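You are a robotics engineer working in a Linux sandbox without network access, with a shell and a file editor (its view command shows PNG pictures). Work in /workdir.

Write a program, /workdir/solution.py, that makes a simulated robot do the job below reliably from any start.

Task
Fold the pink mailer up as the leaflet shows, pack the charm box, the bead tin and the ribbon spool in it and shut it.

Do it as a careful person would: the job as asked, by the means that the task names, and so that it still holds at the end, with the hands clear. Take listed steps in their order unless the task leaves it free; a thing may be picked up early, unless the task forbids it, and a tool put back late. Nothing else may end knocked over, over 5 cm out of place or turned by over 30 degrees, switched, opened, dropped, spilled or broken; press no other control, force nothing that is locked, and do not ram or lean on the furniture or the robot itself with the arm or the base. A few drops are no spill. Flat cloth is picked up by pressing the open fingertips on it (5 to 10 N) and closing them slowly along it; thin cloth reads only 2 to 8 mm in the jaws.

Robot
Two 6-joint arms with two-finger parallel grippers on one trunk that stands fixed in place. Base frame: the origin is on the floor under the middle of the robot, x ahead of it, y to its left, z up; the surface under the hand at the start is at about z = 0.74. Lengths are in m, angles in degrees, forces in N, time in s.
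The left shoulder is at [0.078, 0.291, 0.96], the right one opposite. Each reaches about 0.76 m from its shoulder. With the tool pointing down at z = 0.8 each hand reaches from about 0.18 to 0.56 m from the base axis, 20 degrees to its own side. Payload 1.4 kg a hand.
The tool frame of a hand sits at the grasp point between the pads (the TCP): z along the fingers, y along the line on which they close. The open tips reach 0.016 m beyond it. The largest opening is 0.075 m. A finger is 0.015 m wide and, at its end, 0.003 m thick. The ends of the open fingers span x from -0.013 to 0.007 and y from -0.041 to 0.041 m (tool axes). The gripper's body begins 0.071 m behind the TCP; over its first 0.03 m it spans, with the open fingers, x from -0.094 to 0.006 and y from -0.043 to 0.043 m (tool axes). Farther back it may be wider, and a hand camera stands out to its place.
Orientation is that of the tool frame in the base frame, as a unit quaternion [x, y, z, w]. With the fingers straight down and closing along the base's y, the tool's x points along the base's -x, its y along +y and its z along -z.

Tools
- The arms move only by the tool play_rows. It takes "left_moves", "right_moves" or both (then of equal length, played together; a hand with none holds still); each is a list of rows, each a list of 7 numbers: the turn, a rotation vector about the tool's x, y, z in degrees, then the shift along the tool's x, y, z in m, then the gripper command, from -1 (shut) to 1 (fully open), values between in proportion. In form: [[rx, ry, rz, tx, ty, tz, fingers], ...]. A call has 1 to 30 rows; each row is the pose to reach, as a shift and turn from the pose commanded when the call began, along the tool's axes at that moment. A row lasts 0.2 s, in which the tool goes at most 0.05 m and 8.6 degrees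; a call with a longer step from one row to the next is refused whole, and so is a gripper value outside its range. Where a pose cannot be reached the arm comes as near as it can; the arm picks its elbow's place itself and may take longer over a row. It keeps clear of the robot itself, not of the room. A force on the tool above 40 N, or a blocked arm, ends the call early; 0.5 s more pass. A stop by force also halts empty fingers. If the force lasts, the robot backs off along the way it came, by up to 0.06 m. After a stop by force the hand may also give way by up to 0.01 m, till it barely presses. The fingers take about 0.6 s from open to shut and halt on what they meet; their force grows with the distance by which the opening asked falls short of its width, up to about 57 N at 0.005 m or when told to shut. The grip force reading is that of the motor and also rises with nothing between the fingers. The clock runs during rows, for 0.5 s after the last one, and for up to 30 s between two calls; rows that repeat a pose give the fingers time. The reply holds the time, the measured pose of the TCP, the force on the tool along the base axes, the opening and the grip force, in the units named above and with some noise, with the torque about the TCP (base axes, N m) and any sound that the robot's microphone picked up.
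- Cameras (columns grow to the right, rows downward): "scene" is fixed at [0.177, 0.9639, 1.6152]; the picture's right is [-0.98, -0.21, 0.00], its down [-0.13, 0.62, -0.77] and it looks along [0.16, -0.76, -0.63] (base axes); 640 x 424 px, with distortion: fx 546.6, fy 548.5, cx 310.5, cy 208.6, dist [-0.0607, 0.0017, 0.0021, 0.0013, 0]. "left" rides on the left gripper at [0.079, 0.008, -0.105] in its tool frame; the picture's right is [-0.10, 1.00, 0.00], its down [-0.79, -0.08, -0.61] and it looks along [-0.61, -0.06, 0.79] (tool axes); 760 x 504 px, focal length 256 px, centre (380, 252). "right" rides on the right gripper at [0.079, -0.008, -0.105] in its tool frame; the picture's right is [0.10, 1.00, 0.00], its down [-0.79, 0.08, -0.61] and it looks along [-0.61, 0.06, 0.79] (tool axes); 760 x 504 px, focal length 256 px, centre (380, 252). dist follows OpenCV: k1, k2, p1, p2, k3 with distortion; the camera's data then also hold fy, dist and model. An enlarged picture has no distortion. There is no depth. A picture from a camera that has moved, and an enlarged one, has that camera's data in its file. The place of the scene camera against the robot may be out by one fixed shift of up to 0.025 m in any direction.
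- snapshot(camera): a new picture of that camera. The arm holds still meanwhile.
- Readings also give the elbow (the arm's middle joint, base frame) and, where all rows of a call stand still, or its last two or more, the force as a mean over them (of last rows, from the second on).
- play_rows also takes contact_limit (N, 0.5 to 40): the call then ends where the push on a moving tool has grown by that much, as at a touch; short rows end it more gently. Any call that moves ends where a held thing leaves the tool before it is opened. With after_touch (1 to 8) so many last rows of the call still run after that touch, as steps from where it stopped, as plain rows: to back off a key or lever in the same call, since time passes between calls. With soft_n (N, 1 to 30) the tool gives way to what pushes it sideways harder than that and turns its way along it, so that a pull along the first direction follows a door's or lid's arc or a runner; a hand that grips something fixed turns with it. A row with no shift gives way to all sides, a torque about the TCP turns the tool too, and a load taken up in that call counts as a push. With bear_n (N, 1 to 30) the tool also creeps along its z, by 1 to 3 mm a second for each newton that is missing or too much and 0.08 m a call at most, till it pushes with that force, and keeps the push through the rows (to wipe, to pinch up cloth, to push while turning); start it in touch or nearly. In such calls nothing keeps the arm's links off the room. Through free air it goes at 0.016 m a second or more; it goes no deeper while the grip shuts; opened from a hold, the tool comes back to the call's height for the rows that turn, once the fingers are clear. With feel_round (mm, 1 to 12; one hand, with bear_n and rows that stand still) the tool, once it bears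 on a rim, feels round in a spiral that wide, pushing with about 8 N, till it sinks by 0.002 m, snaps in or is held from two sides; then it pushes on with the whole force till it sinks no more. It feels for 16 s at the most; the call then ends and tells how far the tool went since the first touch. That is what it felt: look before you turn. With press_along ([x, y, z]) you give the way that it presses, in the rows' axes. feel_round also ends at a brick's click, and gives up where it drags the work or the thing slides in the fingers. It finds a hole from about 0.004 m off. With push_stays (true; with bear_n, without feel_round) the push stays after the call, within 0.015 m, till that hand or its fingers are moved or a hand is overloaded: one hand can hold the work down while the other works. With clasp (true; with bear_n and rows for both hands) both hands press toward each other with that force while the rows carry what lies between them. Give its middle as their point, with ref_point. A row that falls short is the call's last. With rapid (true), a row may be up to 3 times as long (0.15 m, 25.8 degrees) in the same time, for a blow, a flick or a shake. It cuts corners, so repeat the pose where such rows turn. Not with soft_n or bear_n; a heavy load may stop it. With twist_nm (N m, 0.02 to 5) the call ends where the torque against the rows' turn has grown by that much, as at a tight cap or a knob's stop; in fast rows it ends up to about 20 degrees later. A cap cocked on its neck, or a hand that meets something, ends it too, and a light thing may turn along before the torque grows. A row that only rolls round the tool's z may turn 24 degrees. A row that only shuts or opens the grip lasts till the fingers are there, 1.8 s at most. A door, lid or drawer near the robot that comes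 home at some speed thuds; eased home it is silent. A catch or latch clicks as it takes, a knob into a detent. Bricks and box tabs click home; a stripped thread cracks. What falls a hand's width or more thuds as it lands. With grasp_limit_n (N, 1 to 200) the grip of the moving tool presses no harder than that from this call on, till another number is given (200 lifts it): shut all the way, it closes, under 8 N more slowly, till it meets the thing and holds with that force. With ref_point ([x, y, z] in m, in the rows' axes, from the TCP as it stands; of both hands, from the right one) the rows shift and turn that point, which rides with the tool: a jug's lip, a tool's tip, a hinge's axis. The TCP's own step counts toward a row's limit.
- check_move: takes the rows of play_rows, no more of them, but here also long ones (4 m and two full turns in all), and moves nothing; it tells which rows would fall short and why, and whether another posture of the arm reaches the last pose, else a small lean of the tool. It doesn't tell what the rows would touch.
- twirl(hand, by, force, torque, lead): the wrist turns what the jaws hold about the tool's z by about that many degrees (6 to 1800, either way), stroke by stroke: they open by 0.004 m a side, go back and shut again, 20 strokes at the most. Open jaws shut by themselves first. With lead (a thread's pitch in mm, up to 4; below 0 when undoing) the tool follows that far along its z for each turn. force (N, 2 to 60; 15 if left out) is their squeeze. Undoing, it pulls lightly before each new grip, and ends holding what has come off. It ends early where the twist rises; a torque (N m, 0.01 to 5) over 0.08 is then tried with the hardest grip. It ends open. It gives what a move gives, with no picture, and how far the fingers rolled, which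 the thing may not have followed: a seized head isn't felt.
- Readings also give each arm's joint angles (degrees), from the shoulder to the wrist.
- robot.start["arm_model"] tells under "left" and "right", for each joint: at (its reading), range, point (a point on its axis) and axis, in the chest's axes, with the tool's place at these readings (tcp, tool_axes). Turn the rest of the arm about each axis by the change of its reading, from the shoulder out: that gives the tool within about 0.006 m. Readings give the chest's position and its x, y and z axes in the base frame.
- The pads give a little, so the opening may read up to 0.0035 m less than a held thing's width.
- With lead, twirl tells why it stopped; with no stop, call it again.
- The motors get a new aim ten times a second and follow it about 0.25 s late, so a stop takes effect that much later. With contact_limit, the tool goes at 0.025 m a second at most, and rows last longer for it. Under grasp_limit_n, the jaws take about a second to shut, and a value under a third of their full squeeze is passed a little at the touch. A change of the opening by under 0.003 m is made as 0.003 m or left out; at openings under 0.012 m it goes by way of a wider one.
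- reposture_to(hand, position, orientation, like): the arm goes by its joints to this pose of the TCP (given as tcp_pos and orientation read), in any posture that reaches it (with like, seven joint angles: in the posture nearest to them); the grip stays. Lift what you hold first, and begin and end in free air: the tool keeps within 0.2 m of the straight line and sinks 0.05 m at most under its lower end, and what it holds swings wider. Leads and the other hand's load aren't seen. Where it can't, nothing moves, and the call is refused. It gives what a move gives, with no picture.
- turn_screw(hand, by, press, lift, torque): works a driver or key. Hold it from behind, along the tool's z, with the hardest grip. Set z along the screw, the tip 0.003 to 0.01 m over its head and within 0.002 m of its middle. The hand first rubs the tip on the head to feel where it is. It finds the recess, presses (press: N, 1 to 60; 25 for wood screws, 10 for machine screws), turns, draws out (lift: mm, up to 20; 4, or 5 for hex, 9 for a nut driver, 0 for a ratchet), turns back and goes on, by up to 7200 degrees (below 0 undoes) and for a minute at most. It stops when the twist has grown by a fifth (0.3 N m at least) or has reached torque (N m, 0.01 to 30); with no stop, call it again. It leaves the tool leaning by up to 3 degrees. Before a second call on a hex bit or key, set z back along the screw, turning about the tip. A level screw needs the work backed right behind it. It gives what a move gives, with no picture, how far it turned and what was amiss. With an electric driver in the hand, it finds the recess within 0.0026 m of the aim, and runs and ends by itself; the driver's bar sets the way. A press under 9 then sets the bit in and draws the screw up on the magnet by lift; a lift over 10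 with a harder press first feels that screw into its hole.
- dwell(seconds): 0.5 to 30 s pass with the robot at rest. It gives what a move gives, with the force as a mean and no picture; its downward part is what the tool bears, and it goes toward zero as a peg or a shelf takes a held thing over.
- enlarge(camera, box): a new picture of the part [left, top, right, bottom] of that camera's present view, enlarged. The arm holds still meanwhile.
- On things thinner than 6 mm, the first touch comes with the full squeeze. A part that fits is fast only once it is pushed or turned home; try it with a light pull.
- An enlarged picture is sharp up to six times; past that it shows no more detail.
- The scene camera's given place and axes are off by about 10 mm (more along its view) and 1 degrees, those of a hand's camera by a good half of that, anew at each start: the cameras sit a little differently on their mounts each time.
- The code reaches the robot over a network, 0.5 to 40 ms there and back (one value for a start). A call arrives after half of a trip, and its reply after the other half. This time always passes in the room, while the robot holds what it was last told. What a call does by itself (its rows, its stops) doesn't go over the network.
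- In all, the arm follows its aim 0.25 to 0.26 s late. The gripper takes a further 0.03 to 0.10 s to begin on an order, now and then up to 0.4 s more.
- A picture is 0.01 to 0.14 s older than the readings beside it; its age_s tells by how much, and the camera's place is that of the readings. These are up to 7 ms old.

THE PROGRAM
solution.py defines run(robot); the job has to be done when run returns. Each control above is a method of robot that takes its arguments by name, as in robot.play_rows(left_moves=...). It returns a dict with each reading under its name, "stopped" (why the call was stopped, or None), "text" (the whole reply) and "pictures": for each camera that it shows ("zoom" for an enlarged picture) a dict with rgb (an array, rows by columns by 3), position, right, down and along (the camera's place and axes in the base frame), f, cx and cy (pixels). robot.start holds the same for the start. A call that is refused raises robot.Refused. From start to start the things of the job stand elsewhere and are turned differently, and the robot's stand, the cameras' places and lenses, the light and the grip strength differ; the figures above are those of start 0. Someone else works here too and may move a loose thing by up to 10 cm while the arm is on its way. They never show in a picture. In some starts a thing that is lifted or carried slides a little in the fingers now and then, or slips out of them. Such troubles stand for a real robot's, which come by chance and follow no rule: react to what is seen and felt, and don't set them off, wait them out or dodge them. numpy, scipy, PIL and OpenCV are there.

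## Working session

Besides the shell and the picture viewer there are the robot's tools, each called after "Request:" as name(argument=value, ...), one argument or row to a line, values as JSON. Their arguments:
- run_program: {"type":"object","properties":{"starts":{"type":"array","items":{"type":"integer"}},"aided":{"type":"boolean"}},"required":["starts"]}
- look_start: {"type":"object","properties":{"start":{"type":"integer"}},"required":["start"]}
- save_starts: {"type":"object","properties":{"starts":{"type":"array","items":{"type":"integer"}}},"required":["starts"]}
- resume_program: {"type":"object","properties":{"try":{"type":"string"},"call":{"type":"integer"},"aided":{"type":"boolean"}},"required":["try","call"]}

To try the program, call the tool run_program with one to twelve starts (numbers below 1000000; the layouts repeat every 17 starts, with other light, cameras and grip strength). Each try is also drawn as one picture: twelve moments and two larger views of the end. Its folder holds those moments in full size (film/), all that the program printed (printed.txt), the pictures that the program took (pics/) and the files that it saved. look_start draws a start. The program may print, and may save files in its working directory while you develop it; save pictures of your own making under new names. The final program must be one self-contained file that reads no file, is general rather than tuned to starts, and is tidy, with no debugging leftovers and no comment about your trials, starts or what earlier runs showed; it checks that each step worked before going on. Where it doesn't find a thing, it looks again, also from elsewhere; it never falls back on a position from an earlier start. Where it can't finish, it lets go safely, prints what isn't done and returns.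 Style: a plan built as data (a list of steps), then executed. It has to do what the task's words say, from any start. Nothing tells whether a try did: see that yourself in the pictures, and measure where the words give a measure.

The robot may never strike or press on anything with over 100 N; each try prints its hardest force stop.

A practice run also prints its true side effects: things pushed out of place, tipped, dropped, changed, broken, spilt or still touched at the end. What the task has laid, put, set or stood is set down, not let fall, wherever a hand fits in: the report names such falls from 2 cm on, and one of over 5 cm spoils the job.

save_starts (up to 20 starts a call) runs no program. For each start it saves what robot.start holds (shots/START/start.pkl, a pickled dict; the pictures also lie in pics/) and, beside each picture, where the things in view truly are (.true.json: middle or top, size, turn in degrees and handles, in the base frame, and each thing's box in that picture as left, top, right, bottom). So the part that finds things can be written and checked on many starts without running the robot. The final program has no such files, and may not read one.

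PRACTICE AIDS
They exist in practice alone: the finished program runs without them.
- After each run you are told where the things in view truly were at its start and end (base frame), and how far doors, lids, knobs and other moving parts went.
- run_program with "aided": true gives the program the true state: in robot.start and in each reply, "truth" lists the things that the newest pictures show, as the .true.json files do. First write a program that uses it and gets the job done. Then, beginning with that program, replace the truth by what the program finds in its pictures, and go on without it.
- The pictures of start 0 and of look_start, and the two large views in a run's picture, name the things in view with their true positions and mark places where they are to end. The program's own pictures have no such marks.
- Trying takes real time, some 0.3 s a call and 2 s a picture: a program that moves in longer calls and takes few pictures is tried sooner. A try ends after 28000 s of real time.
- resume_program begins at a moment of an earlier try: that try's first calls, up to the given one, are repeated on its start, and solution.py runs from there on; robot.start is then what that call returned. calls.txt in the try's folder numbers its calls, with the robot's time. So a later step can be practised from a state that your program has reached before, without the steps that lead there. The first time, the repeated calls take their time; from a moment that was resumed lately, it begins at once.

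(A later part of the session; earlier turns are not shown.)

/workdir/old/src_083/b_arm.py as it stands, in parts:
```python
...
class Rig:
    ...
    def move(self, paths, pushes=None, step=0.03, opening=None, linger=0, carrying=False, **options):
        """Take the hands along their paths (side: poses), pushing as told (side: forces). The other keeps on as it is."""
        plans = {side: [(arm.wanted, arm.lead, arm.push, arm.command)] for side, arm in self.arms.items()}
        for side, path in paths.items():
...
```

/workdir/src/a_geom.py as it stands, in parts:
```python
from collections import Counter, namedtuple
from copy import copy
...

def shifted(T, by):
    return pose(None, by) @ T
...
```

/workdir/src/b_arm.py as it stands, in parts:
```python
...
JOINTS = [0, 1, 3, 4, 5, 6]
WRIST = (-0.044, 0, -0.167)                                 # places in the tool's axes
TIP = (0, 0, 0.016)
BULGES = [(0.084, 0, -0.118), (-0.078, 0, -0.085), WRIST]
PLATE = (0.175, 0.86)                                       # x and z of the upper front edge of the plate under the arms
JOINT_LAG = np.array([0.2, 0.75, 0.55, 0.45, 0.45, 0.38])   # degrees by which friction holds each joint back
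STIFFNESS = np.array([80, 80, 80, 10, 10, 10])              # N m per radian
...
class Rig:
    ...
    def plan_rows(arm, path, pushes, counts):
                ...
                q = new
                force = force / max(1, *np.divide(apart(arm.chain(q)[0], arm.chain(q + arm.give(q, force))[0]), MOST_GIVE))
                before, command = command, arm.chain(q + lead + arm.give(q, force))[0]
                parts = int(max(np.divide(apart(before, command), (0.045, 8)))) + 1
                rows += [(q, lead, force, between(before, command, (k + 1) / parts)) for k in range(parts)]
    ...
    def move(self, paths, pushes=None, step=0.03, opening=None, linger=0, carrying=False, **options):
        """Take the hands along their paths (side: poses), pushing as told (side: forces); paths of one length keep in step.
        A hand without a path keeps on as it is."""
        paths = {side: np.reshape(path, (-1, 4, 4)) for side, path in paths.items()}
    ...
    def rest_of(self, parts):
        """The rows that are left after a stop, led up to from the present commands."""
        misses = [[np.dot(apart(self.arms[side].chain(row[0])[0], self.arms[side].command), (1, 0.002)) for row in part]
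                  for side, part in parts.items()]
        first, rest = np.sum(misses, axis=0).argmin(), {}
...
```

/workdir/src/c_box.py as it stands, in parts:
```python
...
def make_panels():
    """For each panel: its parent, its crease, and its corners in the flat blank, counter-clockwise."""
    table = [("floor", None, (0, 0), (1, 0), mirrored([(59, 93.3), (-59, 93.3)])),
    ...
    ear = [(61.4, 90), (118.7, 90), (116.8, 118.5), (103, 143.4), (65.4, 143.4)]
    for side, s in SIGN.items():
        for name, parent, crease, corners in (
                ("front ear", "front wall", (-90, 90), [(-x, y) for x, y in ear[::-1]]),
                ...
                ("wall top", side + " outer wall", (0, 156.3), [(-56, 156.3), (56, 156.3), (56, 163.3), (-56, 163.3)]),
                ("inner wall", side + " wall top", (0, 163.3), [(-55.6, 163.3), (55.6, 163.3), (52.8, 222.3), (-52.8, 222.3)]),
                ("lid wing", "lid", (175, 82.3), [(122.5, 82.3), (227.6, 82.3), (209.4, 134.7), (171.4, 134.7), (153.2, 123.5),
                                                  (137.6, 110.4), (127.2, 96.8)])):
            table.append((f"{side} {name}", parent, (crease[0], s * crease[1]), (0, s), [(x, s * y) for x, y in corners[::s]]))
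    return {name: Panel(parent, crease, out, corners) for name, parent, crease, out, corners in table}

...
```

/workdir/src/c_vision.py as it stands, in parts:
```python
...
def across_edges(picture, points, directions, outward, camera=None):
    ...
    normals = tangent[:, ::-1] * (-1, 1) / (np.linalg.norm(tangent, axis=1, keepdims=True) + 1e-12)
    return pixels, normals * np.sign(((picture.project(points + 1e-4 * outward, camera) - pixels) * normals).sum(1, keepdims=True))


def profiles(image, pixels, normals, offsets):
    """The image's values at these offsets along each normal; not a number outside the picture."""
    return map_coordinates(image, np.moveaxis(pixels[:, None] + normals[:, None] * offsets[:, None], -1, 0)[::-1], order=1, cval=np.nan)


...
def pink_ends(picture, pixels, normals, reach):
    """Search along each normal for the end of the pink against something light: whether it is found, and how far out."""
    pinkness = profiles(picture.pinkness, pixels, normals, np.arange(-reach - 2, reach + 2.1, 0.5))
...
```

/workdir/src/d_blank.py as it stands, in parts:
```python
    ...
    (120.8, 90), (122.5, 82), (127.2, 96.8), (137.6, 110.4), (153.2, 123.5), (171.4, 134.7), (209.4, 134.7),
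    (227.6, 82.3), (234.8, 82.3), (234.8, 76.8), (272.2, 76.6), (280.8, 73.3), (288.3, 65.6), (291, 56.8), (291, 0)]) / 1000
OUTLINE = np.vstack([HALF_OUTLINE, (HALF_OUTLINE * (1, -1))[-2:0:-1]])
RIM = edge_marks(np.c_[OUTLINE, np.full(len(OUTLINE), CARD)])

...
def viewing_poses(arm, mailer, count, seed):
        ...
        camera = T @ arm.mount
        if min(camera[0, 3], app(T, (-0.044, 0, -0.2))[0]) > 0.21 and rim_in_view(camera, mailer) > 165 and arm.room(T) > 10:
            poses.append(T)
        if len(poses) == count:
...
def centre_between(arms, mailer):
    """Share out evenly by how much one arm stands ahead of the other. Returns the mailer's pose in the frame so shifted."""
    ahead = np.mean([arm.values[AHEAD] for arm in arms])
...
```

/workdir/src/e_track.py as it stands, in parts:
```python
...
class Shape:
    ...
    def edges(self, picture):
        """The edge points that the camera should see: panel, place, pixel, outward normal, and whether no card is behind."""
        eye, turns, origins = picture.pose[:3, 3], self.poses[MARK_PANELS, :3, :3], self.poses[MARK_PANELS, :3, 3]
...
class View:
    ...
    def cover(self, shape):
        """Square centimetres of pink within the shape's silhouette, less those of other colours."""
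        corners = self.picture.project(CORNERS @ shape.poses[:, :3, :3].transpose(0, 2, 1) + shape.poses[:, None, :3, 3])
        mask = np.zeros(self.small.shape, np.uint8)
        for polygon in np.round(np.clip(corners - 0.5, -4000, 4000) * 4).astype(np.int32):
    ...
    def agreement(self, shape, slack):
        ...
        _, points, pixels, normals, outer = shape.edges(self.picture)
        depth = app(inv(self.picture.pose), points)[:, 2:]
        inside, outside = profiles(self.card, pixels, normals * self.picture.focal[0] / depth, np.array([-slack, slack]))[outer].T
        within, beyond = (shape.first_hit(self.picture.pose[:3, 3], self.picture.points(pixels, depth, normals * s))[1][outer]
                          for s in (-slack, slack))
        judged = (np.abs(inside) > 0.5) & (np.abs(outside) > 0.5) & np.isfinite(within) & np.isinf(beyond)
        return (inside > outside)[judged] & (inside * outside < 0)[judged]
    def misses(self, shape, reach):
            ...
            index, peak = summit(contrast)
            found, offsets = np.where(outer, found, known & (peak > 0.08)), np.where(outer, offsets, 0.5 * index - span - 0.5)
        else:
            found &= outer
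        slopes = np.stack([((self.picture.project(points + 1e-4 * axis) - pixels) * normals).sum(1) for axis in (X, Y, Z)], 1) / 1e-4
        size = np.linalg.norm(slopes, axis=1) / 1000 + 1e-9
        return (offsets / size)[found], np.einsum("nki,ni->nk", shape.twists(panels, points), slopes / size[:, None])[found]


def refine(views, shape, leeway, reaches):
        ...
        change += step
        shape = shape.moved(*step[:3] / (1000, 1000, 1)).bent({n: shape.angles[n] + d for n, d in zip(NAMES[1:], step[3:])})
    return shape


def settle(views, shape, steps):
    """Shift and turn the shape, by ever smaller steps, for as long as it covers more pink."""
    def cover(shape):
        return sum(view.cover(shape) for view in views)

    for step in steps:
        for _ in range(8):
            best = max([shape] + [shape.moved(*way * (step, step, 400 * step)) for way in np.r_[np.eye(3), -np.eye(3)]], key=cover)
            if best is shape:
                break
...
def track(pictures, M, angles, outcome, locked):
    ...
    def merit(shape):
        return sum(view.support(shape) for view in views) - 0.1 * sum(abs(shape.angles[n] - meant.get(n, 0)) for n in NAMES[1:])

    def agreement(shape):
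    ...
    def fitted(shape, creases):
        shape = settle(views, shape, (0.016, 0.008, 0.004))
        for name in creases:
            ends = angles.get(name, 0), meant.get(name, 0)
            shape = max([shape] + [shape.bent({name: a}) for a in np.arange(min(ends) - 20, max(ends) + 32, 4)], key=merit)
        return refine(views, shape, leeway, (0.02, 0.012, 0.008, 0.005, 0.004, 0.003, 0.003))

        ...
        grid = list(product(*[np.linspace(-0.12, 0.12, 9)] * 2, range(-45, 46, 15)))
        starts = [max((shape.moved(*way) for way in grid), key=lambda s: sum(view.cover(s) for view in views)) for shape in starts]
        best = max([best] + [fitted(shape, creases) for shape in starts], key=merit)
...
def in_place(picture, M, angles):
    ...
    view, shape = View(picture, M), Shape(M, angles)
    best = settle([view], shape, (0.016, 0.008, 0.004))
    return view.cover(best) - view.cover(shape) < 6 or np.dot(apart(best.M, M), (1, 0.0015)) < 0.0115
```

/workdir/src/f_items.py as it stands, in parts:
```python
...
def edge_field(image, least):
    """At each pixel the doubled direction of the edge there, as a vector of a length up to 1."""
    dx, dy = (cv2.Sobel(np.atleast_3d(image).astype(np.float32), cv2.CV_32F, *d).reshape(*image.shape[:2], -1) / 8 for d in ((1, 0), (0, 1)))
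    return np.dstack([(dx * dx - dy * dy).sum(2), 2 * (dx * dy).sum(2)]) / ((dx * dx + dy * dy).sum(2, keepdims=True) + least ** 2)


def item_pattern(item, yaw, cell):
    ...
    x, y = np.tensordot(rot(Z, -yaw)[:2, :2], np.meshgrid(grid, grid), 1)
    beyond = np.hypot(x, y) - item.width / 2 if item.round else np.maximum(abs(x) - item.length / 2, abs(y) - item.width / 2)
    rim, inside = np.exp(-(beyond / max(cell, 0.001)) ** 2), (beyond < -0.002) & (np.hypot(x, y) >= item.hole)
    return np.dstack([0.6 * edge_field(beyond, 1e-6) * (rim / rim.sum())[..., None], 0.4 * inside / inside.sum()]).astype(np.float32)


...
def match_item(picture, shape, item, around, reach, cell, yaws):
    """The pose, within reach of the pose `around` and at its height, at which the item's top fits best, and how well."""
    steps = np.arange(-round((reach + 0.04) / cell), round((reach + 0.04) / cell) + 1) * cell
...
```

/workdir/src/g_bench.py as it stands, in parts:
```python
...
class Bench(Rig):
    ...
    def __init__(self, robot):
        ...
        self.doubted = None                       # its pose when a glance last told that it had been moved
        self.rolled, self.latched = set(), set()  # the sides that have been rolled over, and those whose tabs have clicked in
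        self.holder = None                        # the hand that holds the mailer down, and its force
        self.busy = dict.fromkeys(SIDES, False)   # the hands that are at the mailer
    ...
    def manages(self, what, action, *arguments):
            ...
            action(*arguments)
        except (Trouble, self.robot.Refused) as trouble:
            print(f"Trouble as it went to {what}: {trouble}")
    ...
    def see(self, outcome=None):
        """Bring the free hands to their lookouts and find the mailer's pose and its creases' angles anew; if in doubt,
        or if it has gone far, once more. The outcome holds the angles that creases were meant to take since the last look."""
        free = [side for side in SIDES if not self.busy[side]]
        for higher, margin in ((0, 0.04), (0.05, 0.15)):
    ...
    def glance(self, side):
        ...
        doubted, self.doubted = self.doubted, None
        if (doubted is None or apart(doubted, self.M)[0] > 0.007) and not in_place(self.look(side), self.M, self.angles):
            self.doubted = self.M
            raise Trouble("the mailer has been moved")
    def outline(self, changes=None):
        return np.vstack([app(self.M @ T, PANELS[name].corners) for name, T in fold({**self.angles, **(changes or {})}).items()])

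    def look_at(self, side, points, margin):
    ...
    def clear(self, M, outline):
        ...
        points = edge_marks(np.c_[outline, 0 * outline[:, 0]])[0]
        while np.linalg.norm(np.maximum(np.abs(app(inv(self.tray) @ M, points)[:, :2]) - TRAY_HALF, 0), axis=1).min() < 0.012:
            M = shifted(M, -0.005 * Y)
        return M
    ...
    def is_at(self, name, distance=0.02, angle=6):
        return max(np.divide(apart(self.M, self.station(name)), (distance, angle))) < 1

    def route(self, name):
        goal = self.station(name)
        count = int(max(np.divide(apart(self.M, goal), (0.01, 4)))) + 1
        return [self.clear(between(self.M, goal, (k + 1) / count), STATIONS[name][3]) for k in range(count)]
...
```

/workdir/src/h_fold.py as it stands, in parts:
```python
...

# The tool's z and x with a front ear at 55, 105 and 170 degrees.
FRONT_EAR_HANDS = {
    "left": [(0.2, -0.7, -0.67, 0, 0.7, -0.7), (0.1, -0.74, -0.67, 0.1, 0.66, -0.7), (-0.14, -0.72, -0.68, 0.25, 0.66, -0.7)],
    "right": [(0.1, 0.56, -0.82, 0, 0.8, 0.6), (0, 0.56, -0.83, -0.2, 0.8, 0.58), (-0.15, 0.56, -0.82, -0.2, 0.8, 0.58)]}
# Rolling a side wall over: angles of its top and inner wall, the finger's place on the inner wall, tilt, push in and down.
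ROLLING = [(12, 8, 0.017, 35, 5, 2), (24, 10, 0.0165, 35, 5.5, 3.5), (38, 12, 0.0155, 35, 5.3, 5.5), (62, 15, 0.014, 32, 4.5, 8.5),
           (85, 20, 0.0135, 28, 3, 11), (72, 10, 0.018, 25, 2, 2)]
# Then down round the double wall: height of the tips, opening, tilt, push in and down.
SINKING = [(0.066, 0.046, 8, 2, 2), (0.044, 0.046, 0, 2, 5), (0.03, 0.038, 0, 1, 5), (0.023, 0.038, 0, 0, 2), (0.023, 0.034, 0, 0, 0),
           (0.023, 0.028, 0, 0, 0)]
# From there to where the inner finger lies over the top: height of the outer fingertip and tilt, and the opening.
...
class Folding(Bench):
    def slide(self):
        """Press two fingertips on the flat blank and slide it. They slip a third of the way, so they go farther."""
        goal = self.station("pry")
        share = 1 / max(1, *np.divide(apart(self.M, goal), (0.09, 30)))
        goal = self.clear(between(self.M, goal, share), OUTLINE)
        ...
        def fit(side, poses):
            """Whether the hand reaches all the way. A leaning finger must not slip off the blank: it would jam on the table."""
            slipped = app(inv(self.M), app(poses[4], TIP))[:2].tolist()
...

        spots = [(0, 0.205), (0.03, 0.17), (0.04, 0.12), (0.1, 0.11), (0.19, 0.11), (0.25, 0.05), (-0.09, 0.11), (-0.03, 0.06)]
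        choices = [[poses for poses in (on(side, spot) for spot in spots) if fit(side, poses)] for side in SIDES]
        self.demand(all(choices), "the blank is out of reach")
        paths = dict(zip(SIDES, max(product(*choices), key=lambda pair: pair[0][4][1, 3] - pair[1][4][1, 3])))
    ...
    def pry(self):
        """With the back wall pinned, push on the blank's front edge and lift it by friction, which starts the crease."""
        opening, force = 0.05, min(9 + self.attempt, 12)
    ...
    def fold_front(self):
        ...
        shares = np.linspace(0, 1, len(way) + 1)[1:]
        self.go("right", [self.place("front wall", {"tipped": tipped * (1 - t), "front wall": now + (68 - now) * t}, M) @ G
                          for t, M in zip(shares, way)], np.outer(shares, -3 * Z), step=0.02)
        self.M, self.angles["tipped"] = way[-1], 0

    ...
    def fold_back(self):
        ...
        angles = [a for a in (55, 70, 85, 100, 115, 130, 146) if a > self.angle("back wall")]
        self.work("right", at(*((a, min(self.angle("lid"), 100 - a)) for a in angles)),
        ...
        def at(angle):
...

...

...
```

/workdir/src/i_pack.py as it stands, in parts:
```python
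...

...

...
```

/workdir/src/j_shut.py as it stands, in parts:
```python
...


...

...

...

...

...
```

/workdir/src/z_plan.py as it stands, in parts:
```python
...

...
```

```bash
cd /workdir; cp -r src old/src_100; python3 - <<'P'
import sys; sys.path.insert(0,'dev')
from ed import sub
sub('src/a_geom.py','from collections import Counter','''"""Fold the pink mailer as its leaflet shows, pack the three things from the tray in it, and shut it.

The hands' cameras are first calibrated on the flat blank. From then on a hinged model of the mailer is fitted to
their pictures after every step. The steps are listed in PLAN, at the end of this file.
Lengths are in metres, angles in degrees and forces in newtons, unless told otherwise.
"""
from collections import Counter''',
'''def shifted(T, by):''','''def steps_apart(A, B, distance, angle):
    """How many steps, of this distance and angle at the most, it takes from one pose to another."""
    return max(np.divide(apart(A, B), (distance, angle)))


def shifted(T, by):''')
sub('src/b_arm.py',
'''WRIST = (-0.044, 0, -0.167)                                 # places in the tool's axes
TIP = (0, 0, 0.016)
BULGES = [(0.084, 0, -0.118), (-0.078, 0, -0.085), WRIST]
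PLATE = (0.175, 0.86)                                       # x and z of the upper front edge of the plate under the arms
''','''WRIST = (-0.044, 0, -0.167)                                 # places in the tool's axes
TIP = (0, 0, 0.016)
BULGES = [(0.084, 0, -0.118), (-0.078, 0, -0.085), WRIST]
PLATE = (0.175, 0.86)                                       # x and z of the top front edge of the robot's plate
''',
'''                force = force / max(1, *np.divide(apart(arm.chain(q)[0], arm.chain(q + arm.give(q, force))[0]), MOST_GIVE))
''','''                force = force / max(1, steps_apart(arm.chain(q)[0], arm.chain(q + arm.give(q, force))[0], *MOST_GIVE))
''','int(max(np.divide(apart(before, command), (0.045, 8)))) + 1','int(steps_apart(before, command, 0.045, 8)) + 1',
'''        """Take the hands along their paths (side: poses), pushing as told (side: forces); paths of one length keep in step.
        A hand without a path keeps on as it is."""''','''        """Take the hands along their paths (side: poses), pushing as told (side: forces).
        Paths of one length keep in step. A hand without a path keeps on as it is."""''',
'''        misses = [[np.dot(apart(self.arms[side].chain(row[0])[0], self.arms[side].command), (1, 0.002)) for row in part]
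''','''        misses = [[np.dot(apart(self.arms[side].chain(row[0])[0], self.arms[side].command), (1, 0.002)) for row in part]
''')
sub('src/c_box.py','''    for side, s in SIGN.items():
        for name''','''    inner_wall = [(-55.6, 163.3), (55.6, 163.3), (52.8, 222.3), (-52.8, 222.3)]
    wing = [(122.5, 82.3), (227.6, 82.3), (209.4, 134.7), (171.4, 134.7), (153.2, 123.5), (137.6, 110.4), (127.2, 96.8)]
    for side, s in SIGN.items():
        for name''',
'''[(-55.6, 163.3), (55.6, 163.3), (52.8, 222.3), (-52.8, 222.3)]),
                ("lid wing", "lid", (175, 82.3), [(122.5, 82.3), (227.6, 82.3), (209.4, 134.7), (171.4, 134.7), (153.2, 123.5),
                                                  (137.6, 110.4), (127.2, 96.8)])):
            table.append((f"{side} {name}", parent, (crease[0], s * crease[1]), (0, s), [(x, s * y) for x, y in corners[::s]]))
''','''inner_wall),
                ("lid wing", "lid", (175, 82.3), wing)):
            corners = [(x, s * y) for x, y in corners[::s]]
            table.append((f"{side} {name}", parent, (crease[0], s * crease[1]), (0, s), corners))
''','''    """For each panel: its parent, its crease, and its corners in the flat blank, counter-clockwise."""''',
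'''    """For each panel: its parent, its crease, and its corners in the flat blank (mm), counter-clockwise."""''')
sub('src/c_vision.py','''    return pixels, normals * np.sign(((picture.project(points + 1e-4 * outward, camera) - pixels) * normals).sum(1, keepdims=True))
''','''    out = picture.project(points + 1e-4 * outward, camera) - pixels
    return pixels, normals * np.sign((out * normals).sum(1, keepdims=True))
''','''    return map_coordinates(image, np.moveaxis(pixels[:, None] + normals[:, None] * offsets[:, None], -1, 0)[::-1], order=1, cval=np.nan)
''','''    places = pixels[:, None] + normals[:, None] * offsets[:, None]
    return map_coordinates(image, np.moveaxis(places, -1, 0)[::-1], order=1, cval=np.nan)
''','"""Search along each normal for the end of the pink against something light: whether it is found, and how far out."""',
'"""Search along each normal for the end of the pink against something light: if it is found, and how far out."""')
sub('src/d_blank.py','''    (227.6, 82.3), (234.8, 82.3), (234.8, 76.8), (272.2, 76.6), (280.8, 73.3), (288.3, 65.6), (291, 56.8), (291, 0)]) / 1000
''','''    (227.6, 82.3), (234.8, 82.3), (234.8, 76.8), (272.2, 76.6), (280.8, 73.3), (288.3, 65.6), (291, 56.8),
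    (291, 0)]) / 1000
''','''        if min(camera[0, 3], app(T, (-0.044, 0, -0.2))[0]) > 0.21 and rim_in_view(camera, mailer) > 165 and arm.room(T) > 10:
''','''        clear_of_robot = min(camera[0, 3], app(T, (-0.044, 0, -0.2))[0]) > 0.21
        if clear_of_robot and rim_in_view(camera, mailer) > 165 and arm.room(T) > 10:
''','''"""Share out evenly by how much one arm stands ahead of the other. Returns the mailer's pose in the frame so shifted."""''',
'''"""Share out evenly by how much one arm stands ahead of the other. Returns the mailer's pose, shifted along."""''')
sub('src/e_track.py','''"""The edge points that the camera should see: panel, place, pixel, outward normal, and whether no card is behind."""''',
'''"""The edge points that the camera should see: panel, place, pixel, normal, and whether no card is behind."""''',
'''        corners = self.picture.project(CORNERS @ shape.poses[:, :3, :3].transpose(0, 2, 1) + shape.poses[:, None, :3, 3])
''','''        turns, origins = shape.poses[:, :3, :3], shape.poses[:, None, :3, 3]
        corners = self.picture.project(CORNERS @ turns.transpose(0, 2, 1) + origins)
''','''        depth = app(inv(self.picture.pose), points)[:, 2:]
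        inside, outside = profiles(self.card, pixels, normals * self.picture.focal[0] / depth, np.array([-slack, slack]))[outer].T
        within, beyond = (shape.first_hit(self.picture.pose[:3, 3], self.picture.points(pixels, depth, normals * s))[1][outer]
                          for s in (-slack, slack))
''','''        picture, both = self.picture, np.array([-slack, slack])
        depth = app(inv(picture.pose), points)[:, 2:]
        inside, outside = profiles(self.card, pixels, normals * picture.focal[0] / depth, both)[outer].T
        within, beyond = (shape.first_hit(picture.pose[:3, 3], picture.points(pixels, depth, normals * aside))[1][outer]
                          for aside in both)
''','''            found, offsets = np.where(outer, found, known & (peak > 0.08)), np.where(outer, offsets, 0.5 * index - span - 0.5)
''','''            found = np.where(outer, found, known & (peak > 0.08))
            offsets = np.where(outer, offsets, 0.5 * index - span - 0.5)
''','''        slopes = np.stack([((self.picture.project(points + 1e-4 * axis) - pixels) * normals).sum(1) for axis in (X, Y, Z)], 1) / 1e-4
        size = np.linalg.norm(slopes, axis=1) / 1000 + 1e-9
        return (offsets / size)[found], np.einsum("nki,ni->nk", shape.twists(panels, points), slopes / size[:, None])[found]
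''','''        moved = [self.picture.project(points + 1e-4 * axis) - pixels for axis in (X, Y, Z)]
        slopes = (moved * normals).sum(2).T / 1e-4
        size = np.linalg.norm(slopes, axis=1) / 1000 + 1e-9
        rates = np.einsum("nki,ni->nk", shape.twists(panels, points), slopes / size[:, None])
        return (offsets / size)[found], rates[found]
''','''        shape = shape.moved(*step[:3] / (1000, 1000, 1)).bent({n: shape.angles[n] + d for n, d in zip(NAMES[1:], step[3:])})
''','''        shape = shape.moved(*step[:3] / (1000, 1000, 1))
        shape = shape.bent({name: shape.angles[name] + by for name, by in zip(NAMES[1:], step[3:])})
''','''def settle(views, shape, steps):
    """Shift and turn the shape, by ever smaller steps, for as long as it covers more pink."""
    def cover(shape):
        return sum(view.cover(shape) for view in views)

    for step in steps:
        for _ in range(8):
            best = max([shape] + [shape.moved(*way * (step, step, 400 * step)) for way in np.r_[np.eye(3), -np.eye(3)]], key=cover)
''','''def best_covering(views, shapes):
    return max(shapes, key=lambda shape: sum(view.cover(shape) for view in views))


def settle(views, shape):
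    """Shift and turn the shape, by ever smaller steps, for as long as it covers more pink."""
    for step in (0.016, 0.008, 0.004):
        ways = np.r_[np.eye(3), -np.eye(3)] * (step, step, 400 * step)
        for _ in range(8):
            best = best_covering(views, [shape] + [shape.moved(*way) for way in ways])
''','settle(views, shape, (0.016, 0.008, 0.004))','settle(views, shape)','settle([view], shape, (0.016, 0.008, 0.004))','settle([view], shape)',
'''        return sum(view.support(shape) for view in views) - 0.1 * sum(abs(shape.angles[n] - meant.get(n, 0)) for n in NAMES[1:])
''','''        surprise = sum(abs(shape.angles[name] - meant.get(name, 0)) for name in NAMES[1:])
        return sum(view.support(shape) for view in views) - 0.1 * surprise
''','''            shape = max([shape] + [shape.bent({name: a}) for a in np.arange(min(ends) - 20, max(ends) + 32, 4)], key=merit)
''','''            others = [shape.bent({name: angle}) for angle in np.arange(min(ends) - 20, max(ends) + 32, 4)]
            shape = max([shape] + others, key=merit)
''','''[max((shape.moved(*way) for way in grid), key=lambda s: sum(view.cover(s) for view in views)) for shape in starts]''',
'''[best_covering(views, (shape.moved(*way) for way in grid)) for shape in starts]''')
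sub('src/f_items.py','''    dx, dy = (cv2.Sobel(np.atleast_3d(image).astype(np.float32), cv2.CV_32F, *d).reshape(*image.shape[:2], -1) / 8 for d in ((1, 0), (0, 1)))
    return np.dstack([(dx * dx - dy * dy).sum(2), 2 * (dx * dy).sum(2)]) / ((dx * dx + dy * dy).sum(2, keepdims=True) + least ** 2)
''','''    dx, dy = (np.atleast_3d(cv2.Sobel(np.float32(image), cv2.CV_32F, *order)) / 8 for order in ((1, 0), (0, 1)))
    strength = (dx * dx + dy * dy).sum(2, keepdims=True)
    return np.dstack([(dx * dx - dy * dy).sum(2), 2 * (dx * dy).sum(2)]) / (strength + least ** 2)
''','''    beyond = np.hypot(x, y) - item.width / 2 if item.round else np.maximum(abs(x) - item.length / 2, abs(y) - item.width / 2)
''','''    if item.round:
        beyond = np.hypot(x, y) - item.width / 2
    else:
        beyond = np.maximum(abs(x) - item.length / 2, abs(y) - item.width / 2)
''','''    return np.dstack([0.6 * edge_field(beyond, 1e-6) * (rim / rim.sum())[..., None], 0.4 * inside / inside.sum()]).astype(np.float32)
''','''    edges = edge_field(beyond, 1e-6) * (rim / rim.sum())[..., None]
    return np.float32(np.dstack([0.6 * edges, 0.4 * inside / inside.sum()]))
''','''"""The pose, within reach of the pose `around` and at its height, at which the item's top fits best, and how well."""''',
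'''"""The pose, within reach of `around` and at its height, at which the item's top fits best, and how well."""''')
sub('src/g_bench.py','''        self.rolled, self.latched = set(), set()  # the sides that have been rolled over, and those whose tabs have clicked in
''','''        self.rolled, self.latched = set(), set()  # the sides that are rolled over, and those whose tabs have clicked
''','''        """Bring the free hands to their lookouts and find the mailer's pose and its creases' angles anew; if in doubt,
        or if it has gone far, once more. The outcome holds the angles that creases were meant to take since the last look."""''',
'''        """Bring the free hands to their lookouts and find the mailer's pose and its creases' angles anew; if in doubt,
        or if it has gone far, once more from elsewhere. The outcome holds the angles that creases were meant to take
        since the last look."""''',
'''        if (doubted is None or apart(doubted, self.M)[0] > 0.007) and not in_place(self.look(side), self.M, self.angles):
''','''        false_alarm = doubted is not None and apart(doubted, self.M)[0] <= 0.007
        if not false_alarm and not in_place(self.look(side), self.M, self.angles):
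''','''        return np.vstack([app(self.M @ T, PANELS[name].corners) for name, T in fold({**self.angles, **(changes or {})}).items()])
''','''        poses = fold({**self.angles, **(changes or {})})
        return np.vstack([app(self.M @ T, PANELS[name].corners) for name, T in poses.items()])
''','''        while np.linalg.norm(np.maximum(np.abs(app(inv(self.tray) @ M, points)[:, :2]) - TRAY_HALF, 0), axis=1).min() < 0.012:
''','''        while beyond_tray(app(inv(self.tray) @ M, points)).min() < 0.012:
''','''        return max(np.divide(apart(self.M, self.station(name)), (distance, angle))) < 1''','''        return steps_apart(self.M, self.station(name), distance, angle) < 1''',
'int(max(np.divide(apart(self.M, goal), (0.01, 4)))) + 1','int(steps_apart(self.M, goal, 0.01, 4)) + 1',
'''        except (Trouble, self.robot.Refused) as trouble:''','''        except (Trouble, ValueError, self.robot.Refused) as trouble:''')
sub('src/f_items.py','''def find_tray(''','''def beyond_tray(points):
    """How far these points, given in the tray's axes, lie outside its rim."""
    return np.linalg.norm(np.maximum(np.abs(points[..., :2]) - TRAY_HALF, 0), axis=-1)


def find_tray(''')
sub('src/h_fold.py','''    "left": [(0.2, -0.7, -0.67, 0, 0.7, -0.7), (0.1, -0.74, -0.67, 0.1, 0.66, -0.7), (-0.14, -0.72, -0.68, 0.25, 0.66, -0.7)],
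    "right": [(0.1, 0.56, -0.82, 0, 0.8, 0.6), (0, 0.56, -0.83, -0.2, 0.8, 0.58), (-0.15, 0.56, -0.82, -0.2, 0.8, 0.58)]}
# Rolling a side wall over: angles of its top and inner wall, the finger's place on the inner wall, tilt, push in and down.
ROLLING = [(12, 8, 0.017, 35, 5, 2), (24, 10, 0.0165, 35, 5.5, 3.5), (38, 12, 0.0155, 35, 5.3, 5.5), (62, 15, 0.014, 32, 4.5, 8.5),
           (85, 20, 0.0135, 28, 3, 11), (72, 10, 0.018, 25, 2, 2)]
''','''    "left": [(0.2, -0.7, -0.67, 0, 0.7, -0.7), (0.1, -0.74, -0.67, 0.1, 0.66, -0.7),
             (-0.14, -0.72, -0.68, 0.25, 0.66, -0.7)],
    "right": [(0.1, 0.56, -0.82, 0, 0.8, 0.6), (0, 0.56, -0.83, -0.2, 0.8, 0.58),
              (-0.15, 0.56, -0.82, -0.2, 0.8, 0.58)]}
# Rolling a side wall over: angles of its top and inner wall, the finger's place on the latter, tilt, push in and down.
ROLLING = [(12, 8, 0.017, 35, 5, 2), (24, 10, 0.0165, 35, 5.5, 3.5), (38, 12, 0.0155, 35, 5.3, 5.5),
           (62, 15, 0.014, 32, 4.5, 8.5), (85, 20, 0.0135, 28, 3, 11), (72, 10, 0.018, 25, 2, 2)]
''','''SINKING = [(0.066, 0.046, 8, 2, 2), (0.044, 0.046, 0, 2, 5), (0.03, 0.038, 0, 1, 5), (0.023, 0.038, 0, 0, 2), (0.023, 0.034, 0, 0, 0),
           (0.023, 0.028, 0, 0, 0)]''','''SINKING = [(0.066, 0.046, 8, 2, 2), (0.044, 0.046, 0, 2, 5), (0.03, 0.038, 0, 1, 5),
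           (0.023, 0.038, 0, 0, 2), (0.023, 0.034, 0, 0, 0), (0.023, 0.028, 0, 0, 0)]''',
'''"""Press two fingertips on the flat blank and slide it. They slip a third of the way, so they go farther."""''','''"""Press a fingertip of each hand on the flat blank and slide it. They go farther than it, as they slip."""''',
'max(1, *np.divide(apart(self.M, goal), (0.09, 30)))','max(1, steps_apart(self.M, goal, 0.09, 30))',
'''"""Whether the hand reaches all the way. A leaning finger must not slip off the blank: it would jam on the table."""''',
'''"""Whether the hand reaches all the way, and a finger that leans stays on the blank even if it slips."""''',
'''"""With the back wall pinned, push on the blank's front edge and lift it by friction, which starts the crease."""''',
'''"""With the back wall pinned, push on the blank's front edge and lift it by friction."""''',
'''        self.go("right", [self.place("front wall", {"tipped": tipped * (1 - t), "front wall": now + (68 - now) * t}, M) @ G
                          for t, M in zip(shares, way)], np.outer(shares, -3 * Z), step=0.02)
''','''        walls = [self.place("front wall", {"tipped": tipped * (1 - t), "front wall": now + (68 - now) * t}, M)
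                 for t, M in zip(shares, way)]
        self.go("right", walls @ G, np.outer(shares, -3 * Z), step=0.02)
''','''        self.work("right", at(*((a, min(self.angle("lid"), 100 - a)) for a in angles)),
                  [blend(a, (55, 85, 115, 146), [(-3, 0, -1), (-3, 0, -3), (-3, 0, -8), (-1, 0, -14)]) for a in angles], step=0.02)
''','''        pushes = [blend(a, (55, 85, 115, 146), [(-3, 0, -1), (-3, 0, -3), (-3, 0, -8), (-1, 0, -14)]) for a in angles]
        self.work("right", at(*((a, min(self.angle("lid"), 100 - a)) for a in angles)), pushes, step=0.02)
''','''                axes, height = blend(angle, (55, 105, 170), FRONT_EAR_HANDS[side]), np.interp(angle, (30, 90), (0.022, 0.032))
''','''                axes = blend(angle, (55, 105, 170), FRONT_EAR_HANDS[side])
                height = np.interp(angle, (30, 90), (0.022, 0.032))
''','''        self.work(side, [at(a) for a in angles], [(1.3 if a < 150 else 2) * self.panel(name, {name: a})[:3, 2] for a in angles],
                  step=0.015)
''','''        pushes = [(1.3 if a < 150 else 2) * self.panel(name, {name: a})[:3, 2] for a in angles]
        self.work(side, [at(a) for a in angles], pushes, step=0.015)
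''','''            return self.hand(app(self.panel("left lid wing", {"back wall": angle}), (0.036, 0.015, -0.01)), (0.2, -0.88, -0.42), -X)
''','''            point = app(self.panel("left lid wing", {"back wall": angle}), (0.036, 0.015, -0.01))
            return self.hand(point, (0.2, -0.88, -0.42), -X)
''','''        self.go(other, [held, shifted(self.M @ about(-0.093 * out, X, roll * SIGN[side]) @ inv(self.M) @ held, lift * Z)], step=0.015)
''','''        rolled = self.M @ about(-0.093 * out, X, roll * SIGN[side]) @ inv(self.M) @ held
        self.go(other, [held, shifted(rolled, lift * Z)], step=0.015)
''','''"""Stroke the inner wall down until its tabs are heard to click in; if they don't, press on its top in between."""''',
'''"""Stroke the inner wall down until its tabs are heard to click in, if need be pressing on its top."""''',
'''        """Close the jaws nearly on the double wall and draw them down. They stop a little off the opening that is asked:
        the one that they reach is returned."""''','''        """Close the jaws nearly on the double wall and draw them down.
        Returns the opening that they reach, which may be a little off the one that is asked."""''',
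'''"""The pose with the outer fingertip on the outer wall at this height, and the inner finger slanting over the top."""''',
'''"""The pose with the outer fingertip on the outer wall at this height, and the inner finger over the top."""''',
'''        return self.hand(app(P, (height, 0, -0.002)), self.side_hand(side, tilt), -X, (0, SIGN[side] * opening / 2, TIP[2]))
''','''        fingertip = (0, SIGN[side] * opening / 2, TIP[2])
        return self.hand(app(P, (height, 0, -0.002)), self.side_hand(side, tilt), -X, fingertip)
''','''        spots = [(0, 0.205), (0.03, 0.17), (0.04, 0.12), (0.1, 0.11), (0.19, 0.11), (0.25, 0.05), (-0.09, 0.11), (-0.03, 0.06)]
        choices = [[poses for poses in (on(side, spot) for spot in spots) if fit(side, poses)] for side in SIDES]
''','''        choices = [[poses for poses in (on(side, spot) for spot in SPOTS) if fit(side, poses)] for side in SIDES]
''','''# The tool's z and x with a front ear''','''# Where on the left half of the flat blank, or mirrored on the right one, a fingertip may press to slide it.
SPOTS = [(0, 0.205), (0.03, 0.17), (0.04, 0.12), (0.1, 0.11), (0.19, 0.11), (0.25, 0.05), (-0.09, 0.11), (-0.03, 0.06)]
# The tool's z and x with a front ear''')
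sub('src/i_pack.py','''        return abs(ahead) < 0.02 and abs(aside) + ITEMS[name].length / 2 < 0.0795 and self.end * aside > ROW[name][1] - 0.007
''','''        clear_of_lid = abs(ahead) < 0.02 and abs(aside) + ITEMS[name].length / 2 < 0.0795
        return clear_of_lid and self.end * aside > ROW[name][1] - 0.007
''','''            place = shifted(place, sight / sight[2] * ((CARD if self.inside(place) else TRAY_FLOOR * on_tray) - TRAY_FLOOR))
''','''            level = CARD if self.inside(place) else TRAY_FLOOR * on_tray
            place = shifted(place, sight / sight[2] * (level - TRAY_FLOOR))
''','''        views = [self.over_tray(*where) for where in ((0.04, -0.03), (0.16, 0), (-0.06, -0.05))] + [self.lookout("left")]
''','''        views = [self.over_tray(0.04, -0.03), self.over_tray(0.16, 0), self.over_tray(-0.06, -0.05)]
        views.append(self.lookout("left"))
''','''"""The item's pose with its x along the row, or away from the left shoulder and clear of the lid, as its shape allows."""''',
'''"""The item's pose with its x along the row, or else away from the shoulder, as far as its shape allows."""''',
'''        rooms = [self.arms["left"].room(shifted(P, height * Z) @ item_grip(lean)) for P in places for height in (0, 0.05)]
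''','''        rooms = [self.arms["left"].room(shifted(P, up * Z) @ item_grip(lean)) for P in places for up in (0, 0.05)]
''','''"""The hand's lean, and the end at which the row begins or else a stop on the tray from which the item can go on."""''',
'''"""The hand's lean, the end at which the row begins, and a stop on the tray if the item needs one."""''',
'''        stop = max(stops, key=lambda P: min([0.06] + [apart(P, other)[0] for n, other in self.places.items() if n != name]))
        ease, lean = max((self.ease(lean, [place, stop]), lean) for lean in LEANS if all(hand_fits(lean, aside) for aside in now))
''','''        others = [P for other, P in self.places.items() if other != name]
        stop = max(stops, key=lambda stop: min([0.06] + [apart(stop, P)[0] for P in others]))
        leans = [lean for lean in LEANS if all(hand_fits(lean, aside) for aside in now)]
        ease, lean = max(((self.ease(lean, [place, stop]), lean) for lean in leans), default=(0, 0))
''','''"""Over the wall, see how the item sits in the fingers; land it beside the others, slide it up to them and look."""''',
'''"""Over the wall, see how the item sits in the fingers; land it, slide it up to the others and look."""''')
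sub('src/j_shut.py','''LOWERING = [(49, FOLDED), (54, FOLDED), (60, FOLDED), (66, FOLDED), (71, 0.044), (76, 0.05), (81, 0.056), (86, 0.062), (91, 0.062)]''',
'''LOWERING = [(49, FOLDED), (54, FOLDED), (60, FOLDED), (66, FOLDED),
            (71, 0.044), (76, 0.05), (81, 0.056), (86, 0.062), (91, 0.062)]''',
'''        """The left hand tilts the lid forward by a wing, as the right one takes the box to where it is shut.
        Dragged by its lid alone, the box would chatter and shake the items toward the front wall."""''',
'''        """The left hand tilts the lid forward by a wing, and both take the box to where it is shut.
        The right one holds its front wall, so that it slides smoothly and the items stay in their places."""''',
'''            self.move({side: [stage[side] for stage in stages] for side in SIDES}, dict.fromkeys(SIDES, -force * Z), step=0.02, linger=1)
''','''            paths = {side: [stage[side] for stage in stages] for side in SIDES}
            self.move(paths, dict.fromkeys(SIDES, -force * Z), step=0.02, linger=1)
''','''        self.move({side: [self.off(back(arm.aim, 0.03) @ pose(rot(Y, pitch)), (x, SIGN[side] * y, z)) for pitch, x, y, z in way_out]
                   for side, arm in self.arms.items()})
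''','''        self.move({side: [self.off(back(arm.aim, 0.03) @ pose(rot(Y, pitch)), (x, SIGN[side] * y, z))
                          for pitch, x, y, z in way_out] for side, arm in self.arms.items()})
''','''            return self.hand((-0.02 - 0.0014 * (angle - PROPPED) - behind, *point), z, (-cos(38), -sin(38), 0), (-0.007, 0, TIP[2]))
''','''            x = -0.02 - 0.0014 * (angle - PROPPED) - behind
            return self.hand((x, *point), z, (-cos(38), -sin(38), 0), (-0.007, 0, TIP[2]))
''','''"""The right hand's pose with its jaws along the box's x. It works near the left wall, by which the box is held."""''',
'''"""The right hand's pose with its jaws along the box's x, near the left wall, by which the box is held."""''',
'''"""The pose with one fingertip on the lid and the other on the bent flap, but never below the front wall's top."""''',
'''"""The pose with one fingertip on the lid and the other on the bent flap, no lower than the front wall."""''',
'''        self.insist("right", [self.on_flap(a, bent + 5, 0.024, 77) for a in np.linspace(lid + 2, propped - 1, 3)], 1, 4.5)
''','''        stages = [self.on_flap(angle, bent + 5, 0.024, 77) for angle in np.linspace(lid + 2, propped - 1, 3)]
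        self.insist("right", stages, 1, 4.5)
''','''            self.work("right", self.on_flap(propped - 1, flap, 0.04, 80, opening)[0], (force, 0, -3), opening, step=0.015)
''','''            T = self.on_flap(propped - 1, flap, 0.04, 80, opening)[0]
            self.work("right", T, (force, 0, -3), opening, step=0.015)
''')
sub('src/z_plan.py','''        self.move({side: self.arms[side].swing([shifted(PARKED[side], -SIGN[side] * aside * Y)]) for side in SIDES}, linger=1)
        mailer, score = find_blank([*map(self.look, SIDES), Picture(self.call("snapshot", camera="scene")["pictures"]["scene"])])
''','''        goals = {side: shifted(PARKED[side], -SIGN[side] * aside * Y) for side in SIDES}
        self.move({side: self.arms[side].swing([T]) for side, T in goals.items()}, linger=1)
        scene = Picture(self.call("snapshot", camera="scene")["pictures"]["scene"])
        mailer, score = find_blank([*map(self.look, SIDES), scene])
''','''            self.travel("left", self.viewpoint("left", tray[:3, 3], product((0.14, 0.1, 0.2, 0.05), (0.1,), (0.38, 0.33))), linger=1)
''','''            offsets = product((0.14, 0.1, 0.2, 0.05), (0.1,), (0.38, 0.33))
            self.travel("left", self.viewpoint("left", tray[:3, 3], offsets), linger=1)
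''','''"lid": -21}, lambda job''','''"lid": -21},
         lambda job''')
P
python3 dev/wrap.py -v -l
```

```text
        fit = least_squares(misses, np.zeros(6), loss="cauchy", f_scale=reach / 5, x_scale=(1, 1, 1, 4, 4, 4),
                            max_nfev=25)
        parts = [view.misses(shape.moved(*off / (1000, 1000, 1)), reach)
                 for view, off in zip(views, change[count:].reshape(-1, 3))]
            step = np.linalg.solve(weighted @ slopes + np.diag(leeway ** -2.0),
                                   weighted @ misses - change / leeway ** 2)
        self.move({side: [M @ G for M in [self.M, *way]] for side, G in held.items()}, dict.fromkeys(held, -1 * Z),
                  step=0.025, linger=1)
            return safe and all(T[0, 3] > max(0.25, self.edge + 0.01) and self.arms[side].room(T) > 6
                                for T in poses[::4])
        self.move({side: self.arms[side].swing([shifted(path[0], 0.08 * Z)]) for side, path in paths.items()},
                  opening=0)
        self.demand(any(self.manages("lift the blank", lift, top) for top in (58, 53, 48)),
                    "the hands are in each other's way")
        path = [finger(app(P, (0.043, -0.06, np.interp(a, (16, 46), (-0.024, -0.005)))), (a - 16) / 30)
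                for a, P in zip(angles, walls)]
        self.work("left", [finger((-0.14, 0.125, 0.025)), finger((-0.105, 0.11, 0.016)), finger((-0.098, 0.06, 0.016))],
                  step=0.015)
        self.work("left", path, [np.interp(a, (16, 46), (0.5, 1.5)) * P[:3, 2] for a, P in zip(angles, walls)],
                  step=0.02)
        self.work("left", [at(a) for a in angles], [0.7 * self.panel("lid", {"back wall": a})[:3, 2] for a in angles],
                  step=0.015)
        self.demand(0.007 < self.fingers("right", 0.006, grasp_limit_n=200) < 0.012,
                    "the right hand has missed the side wall")
            P = self.panel(side + " inner wall",
                           {side + " outer wall": outer, side + " wall top": top, side + " inner wall": inner})
        cameras = [self.in_box(0.079 + 0.22 * sin(lean - 3), 0.24) @ downward((0, 0, 0), 0, lean)
                   for lean in (0, 6, 12, 18, 24)]
        self.work("right", [self.on_flap(lid - 10, bent, 0.026, 68)[0], self.on_flap(lid - 3, bent, 0.024, 73)[0]],
                  step=0.02)
        self.leave("left", [prop, self.off(prop, (-0.012, 0.03, 0.012)), self.off(prop, (-0.03, 0.09, 0.04))],
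                   step=0.015)
```

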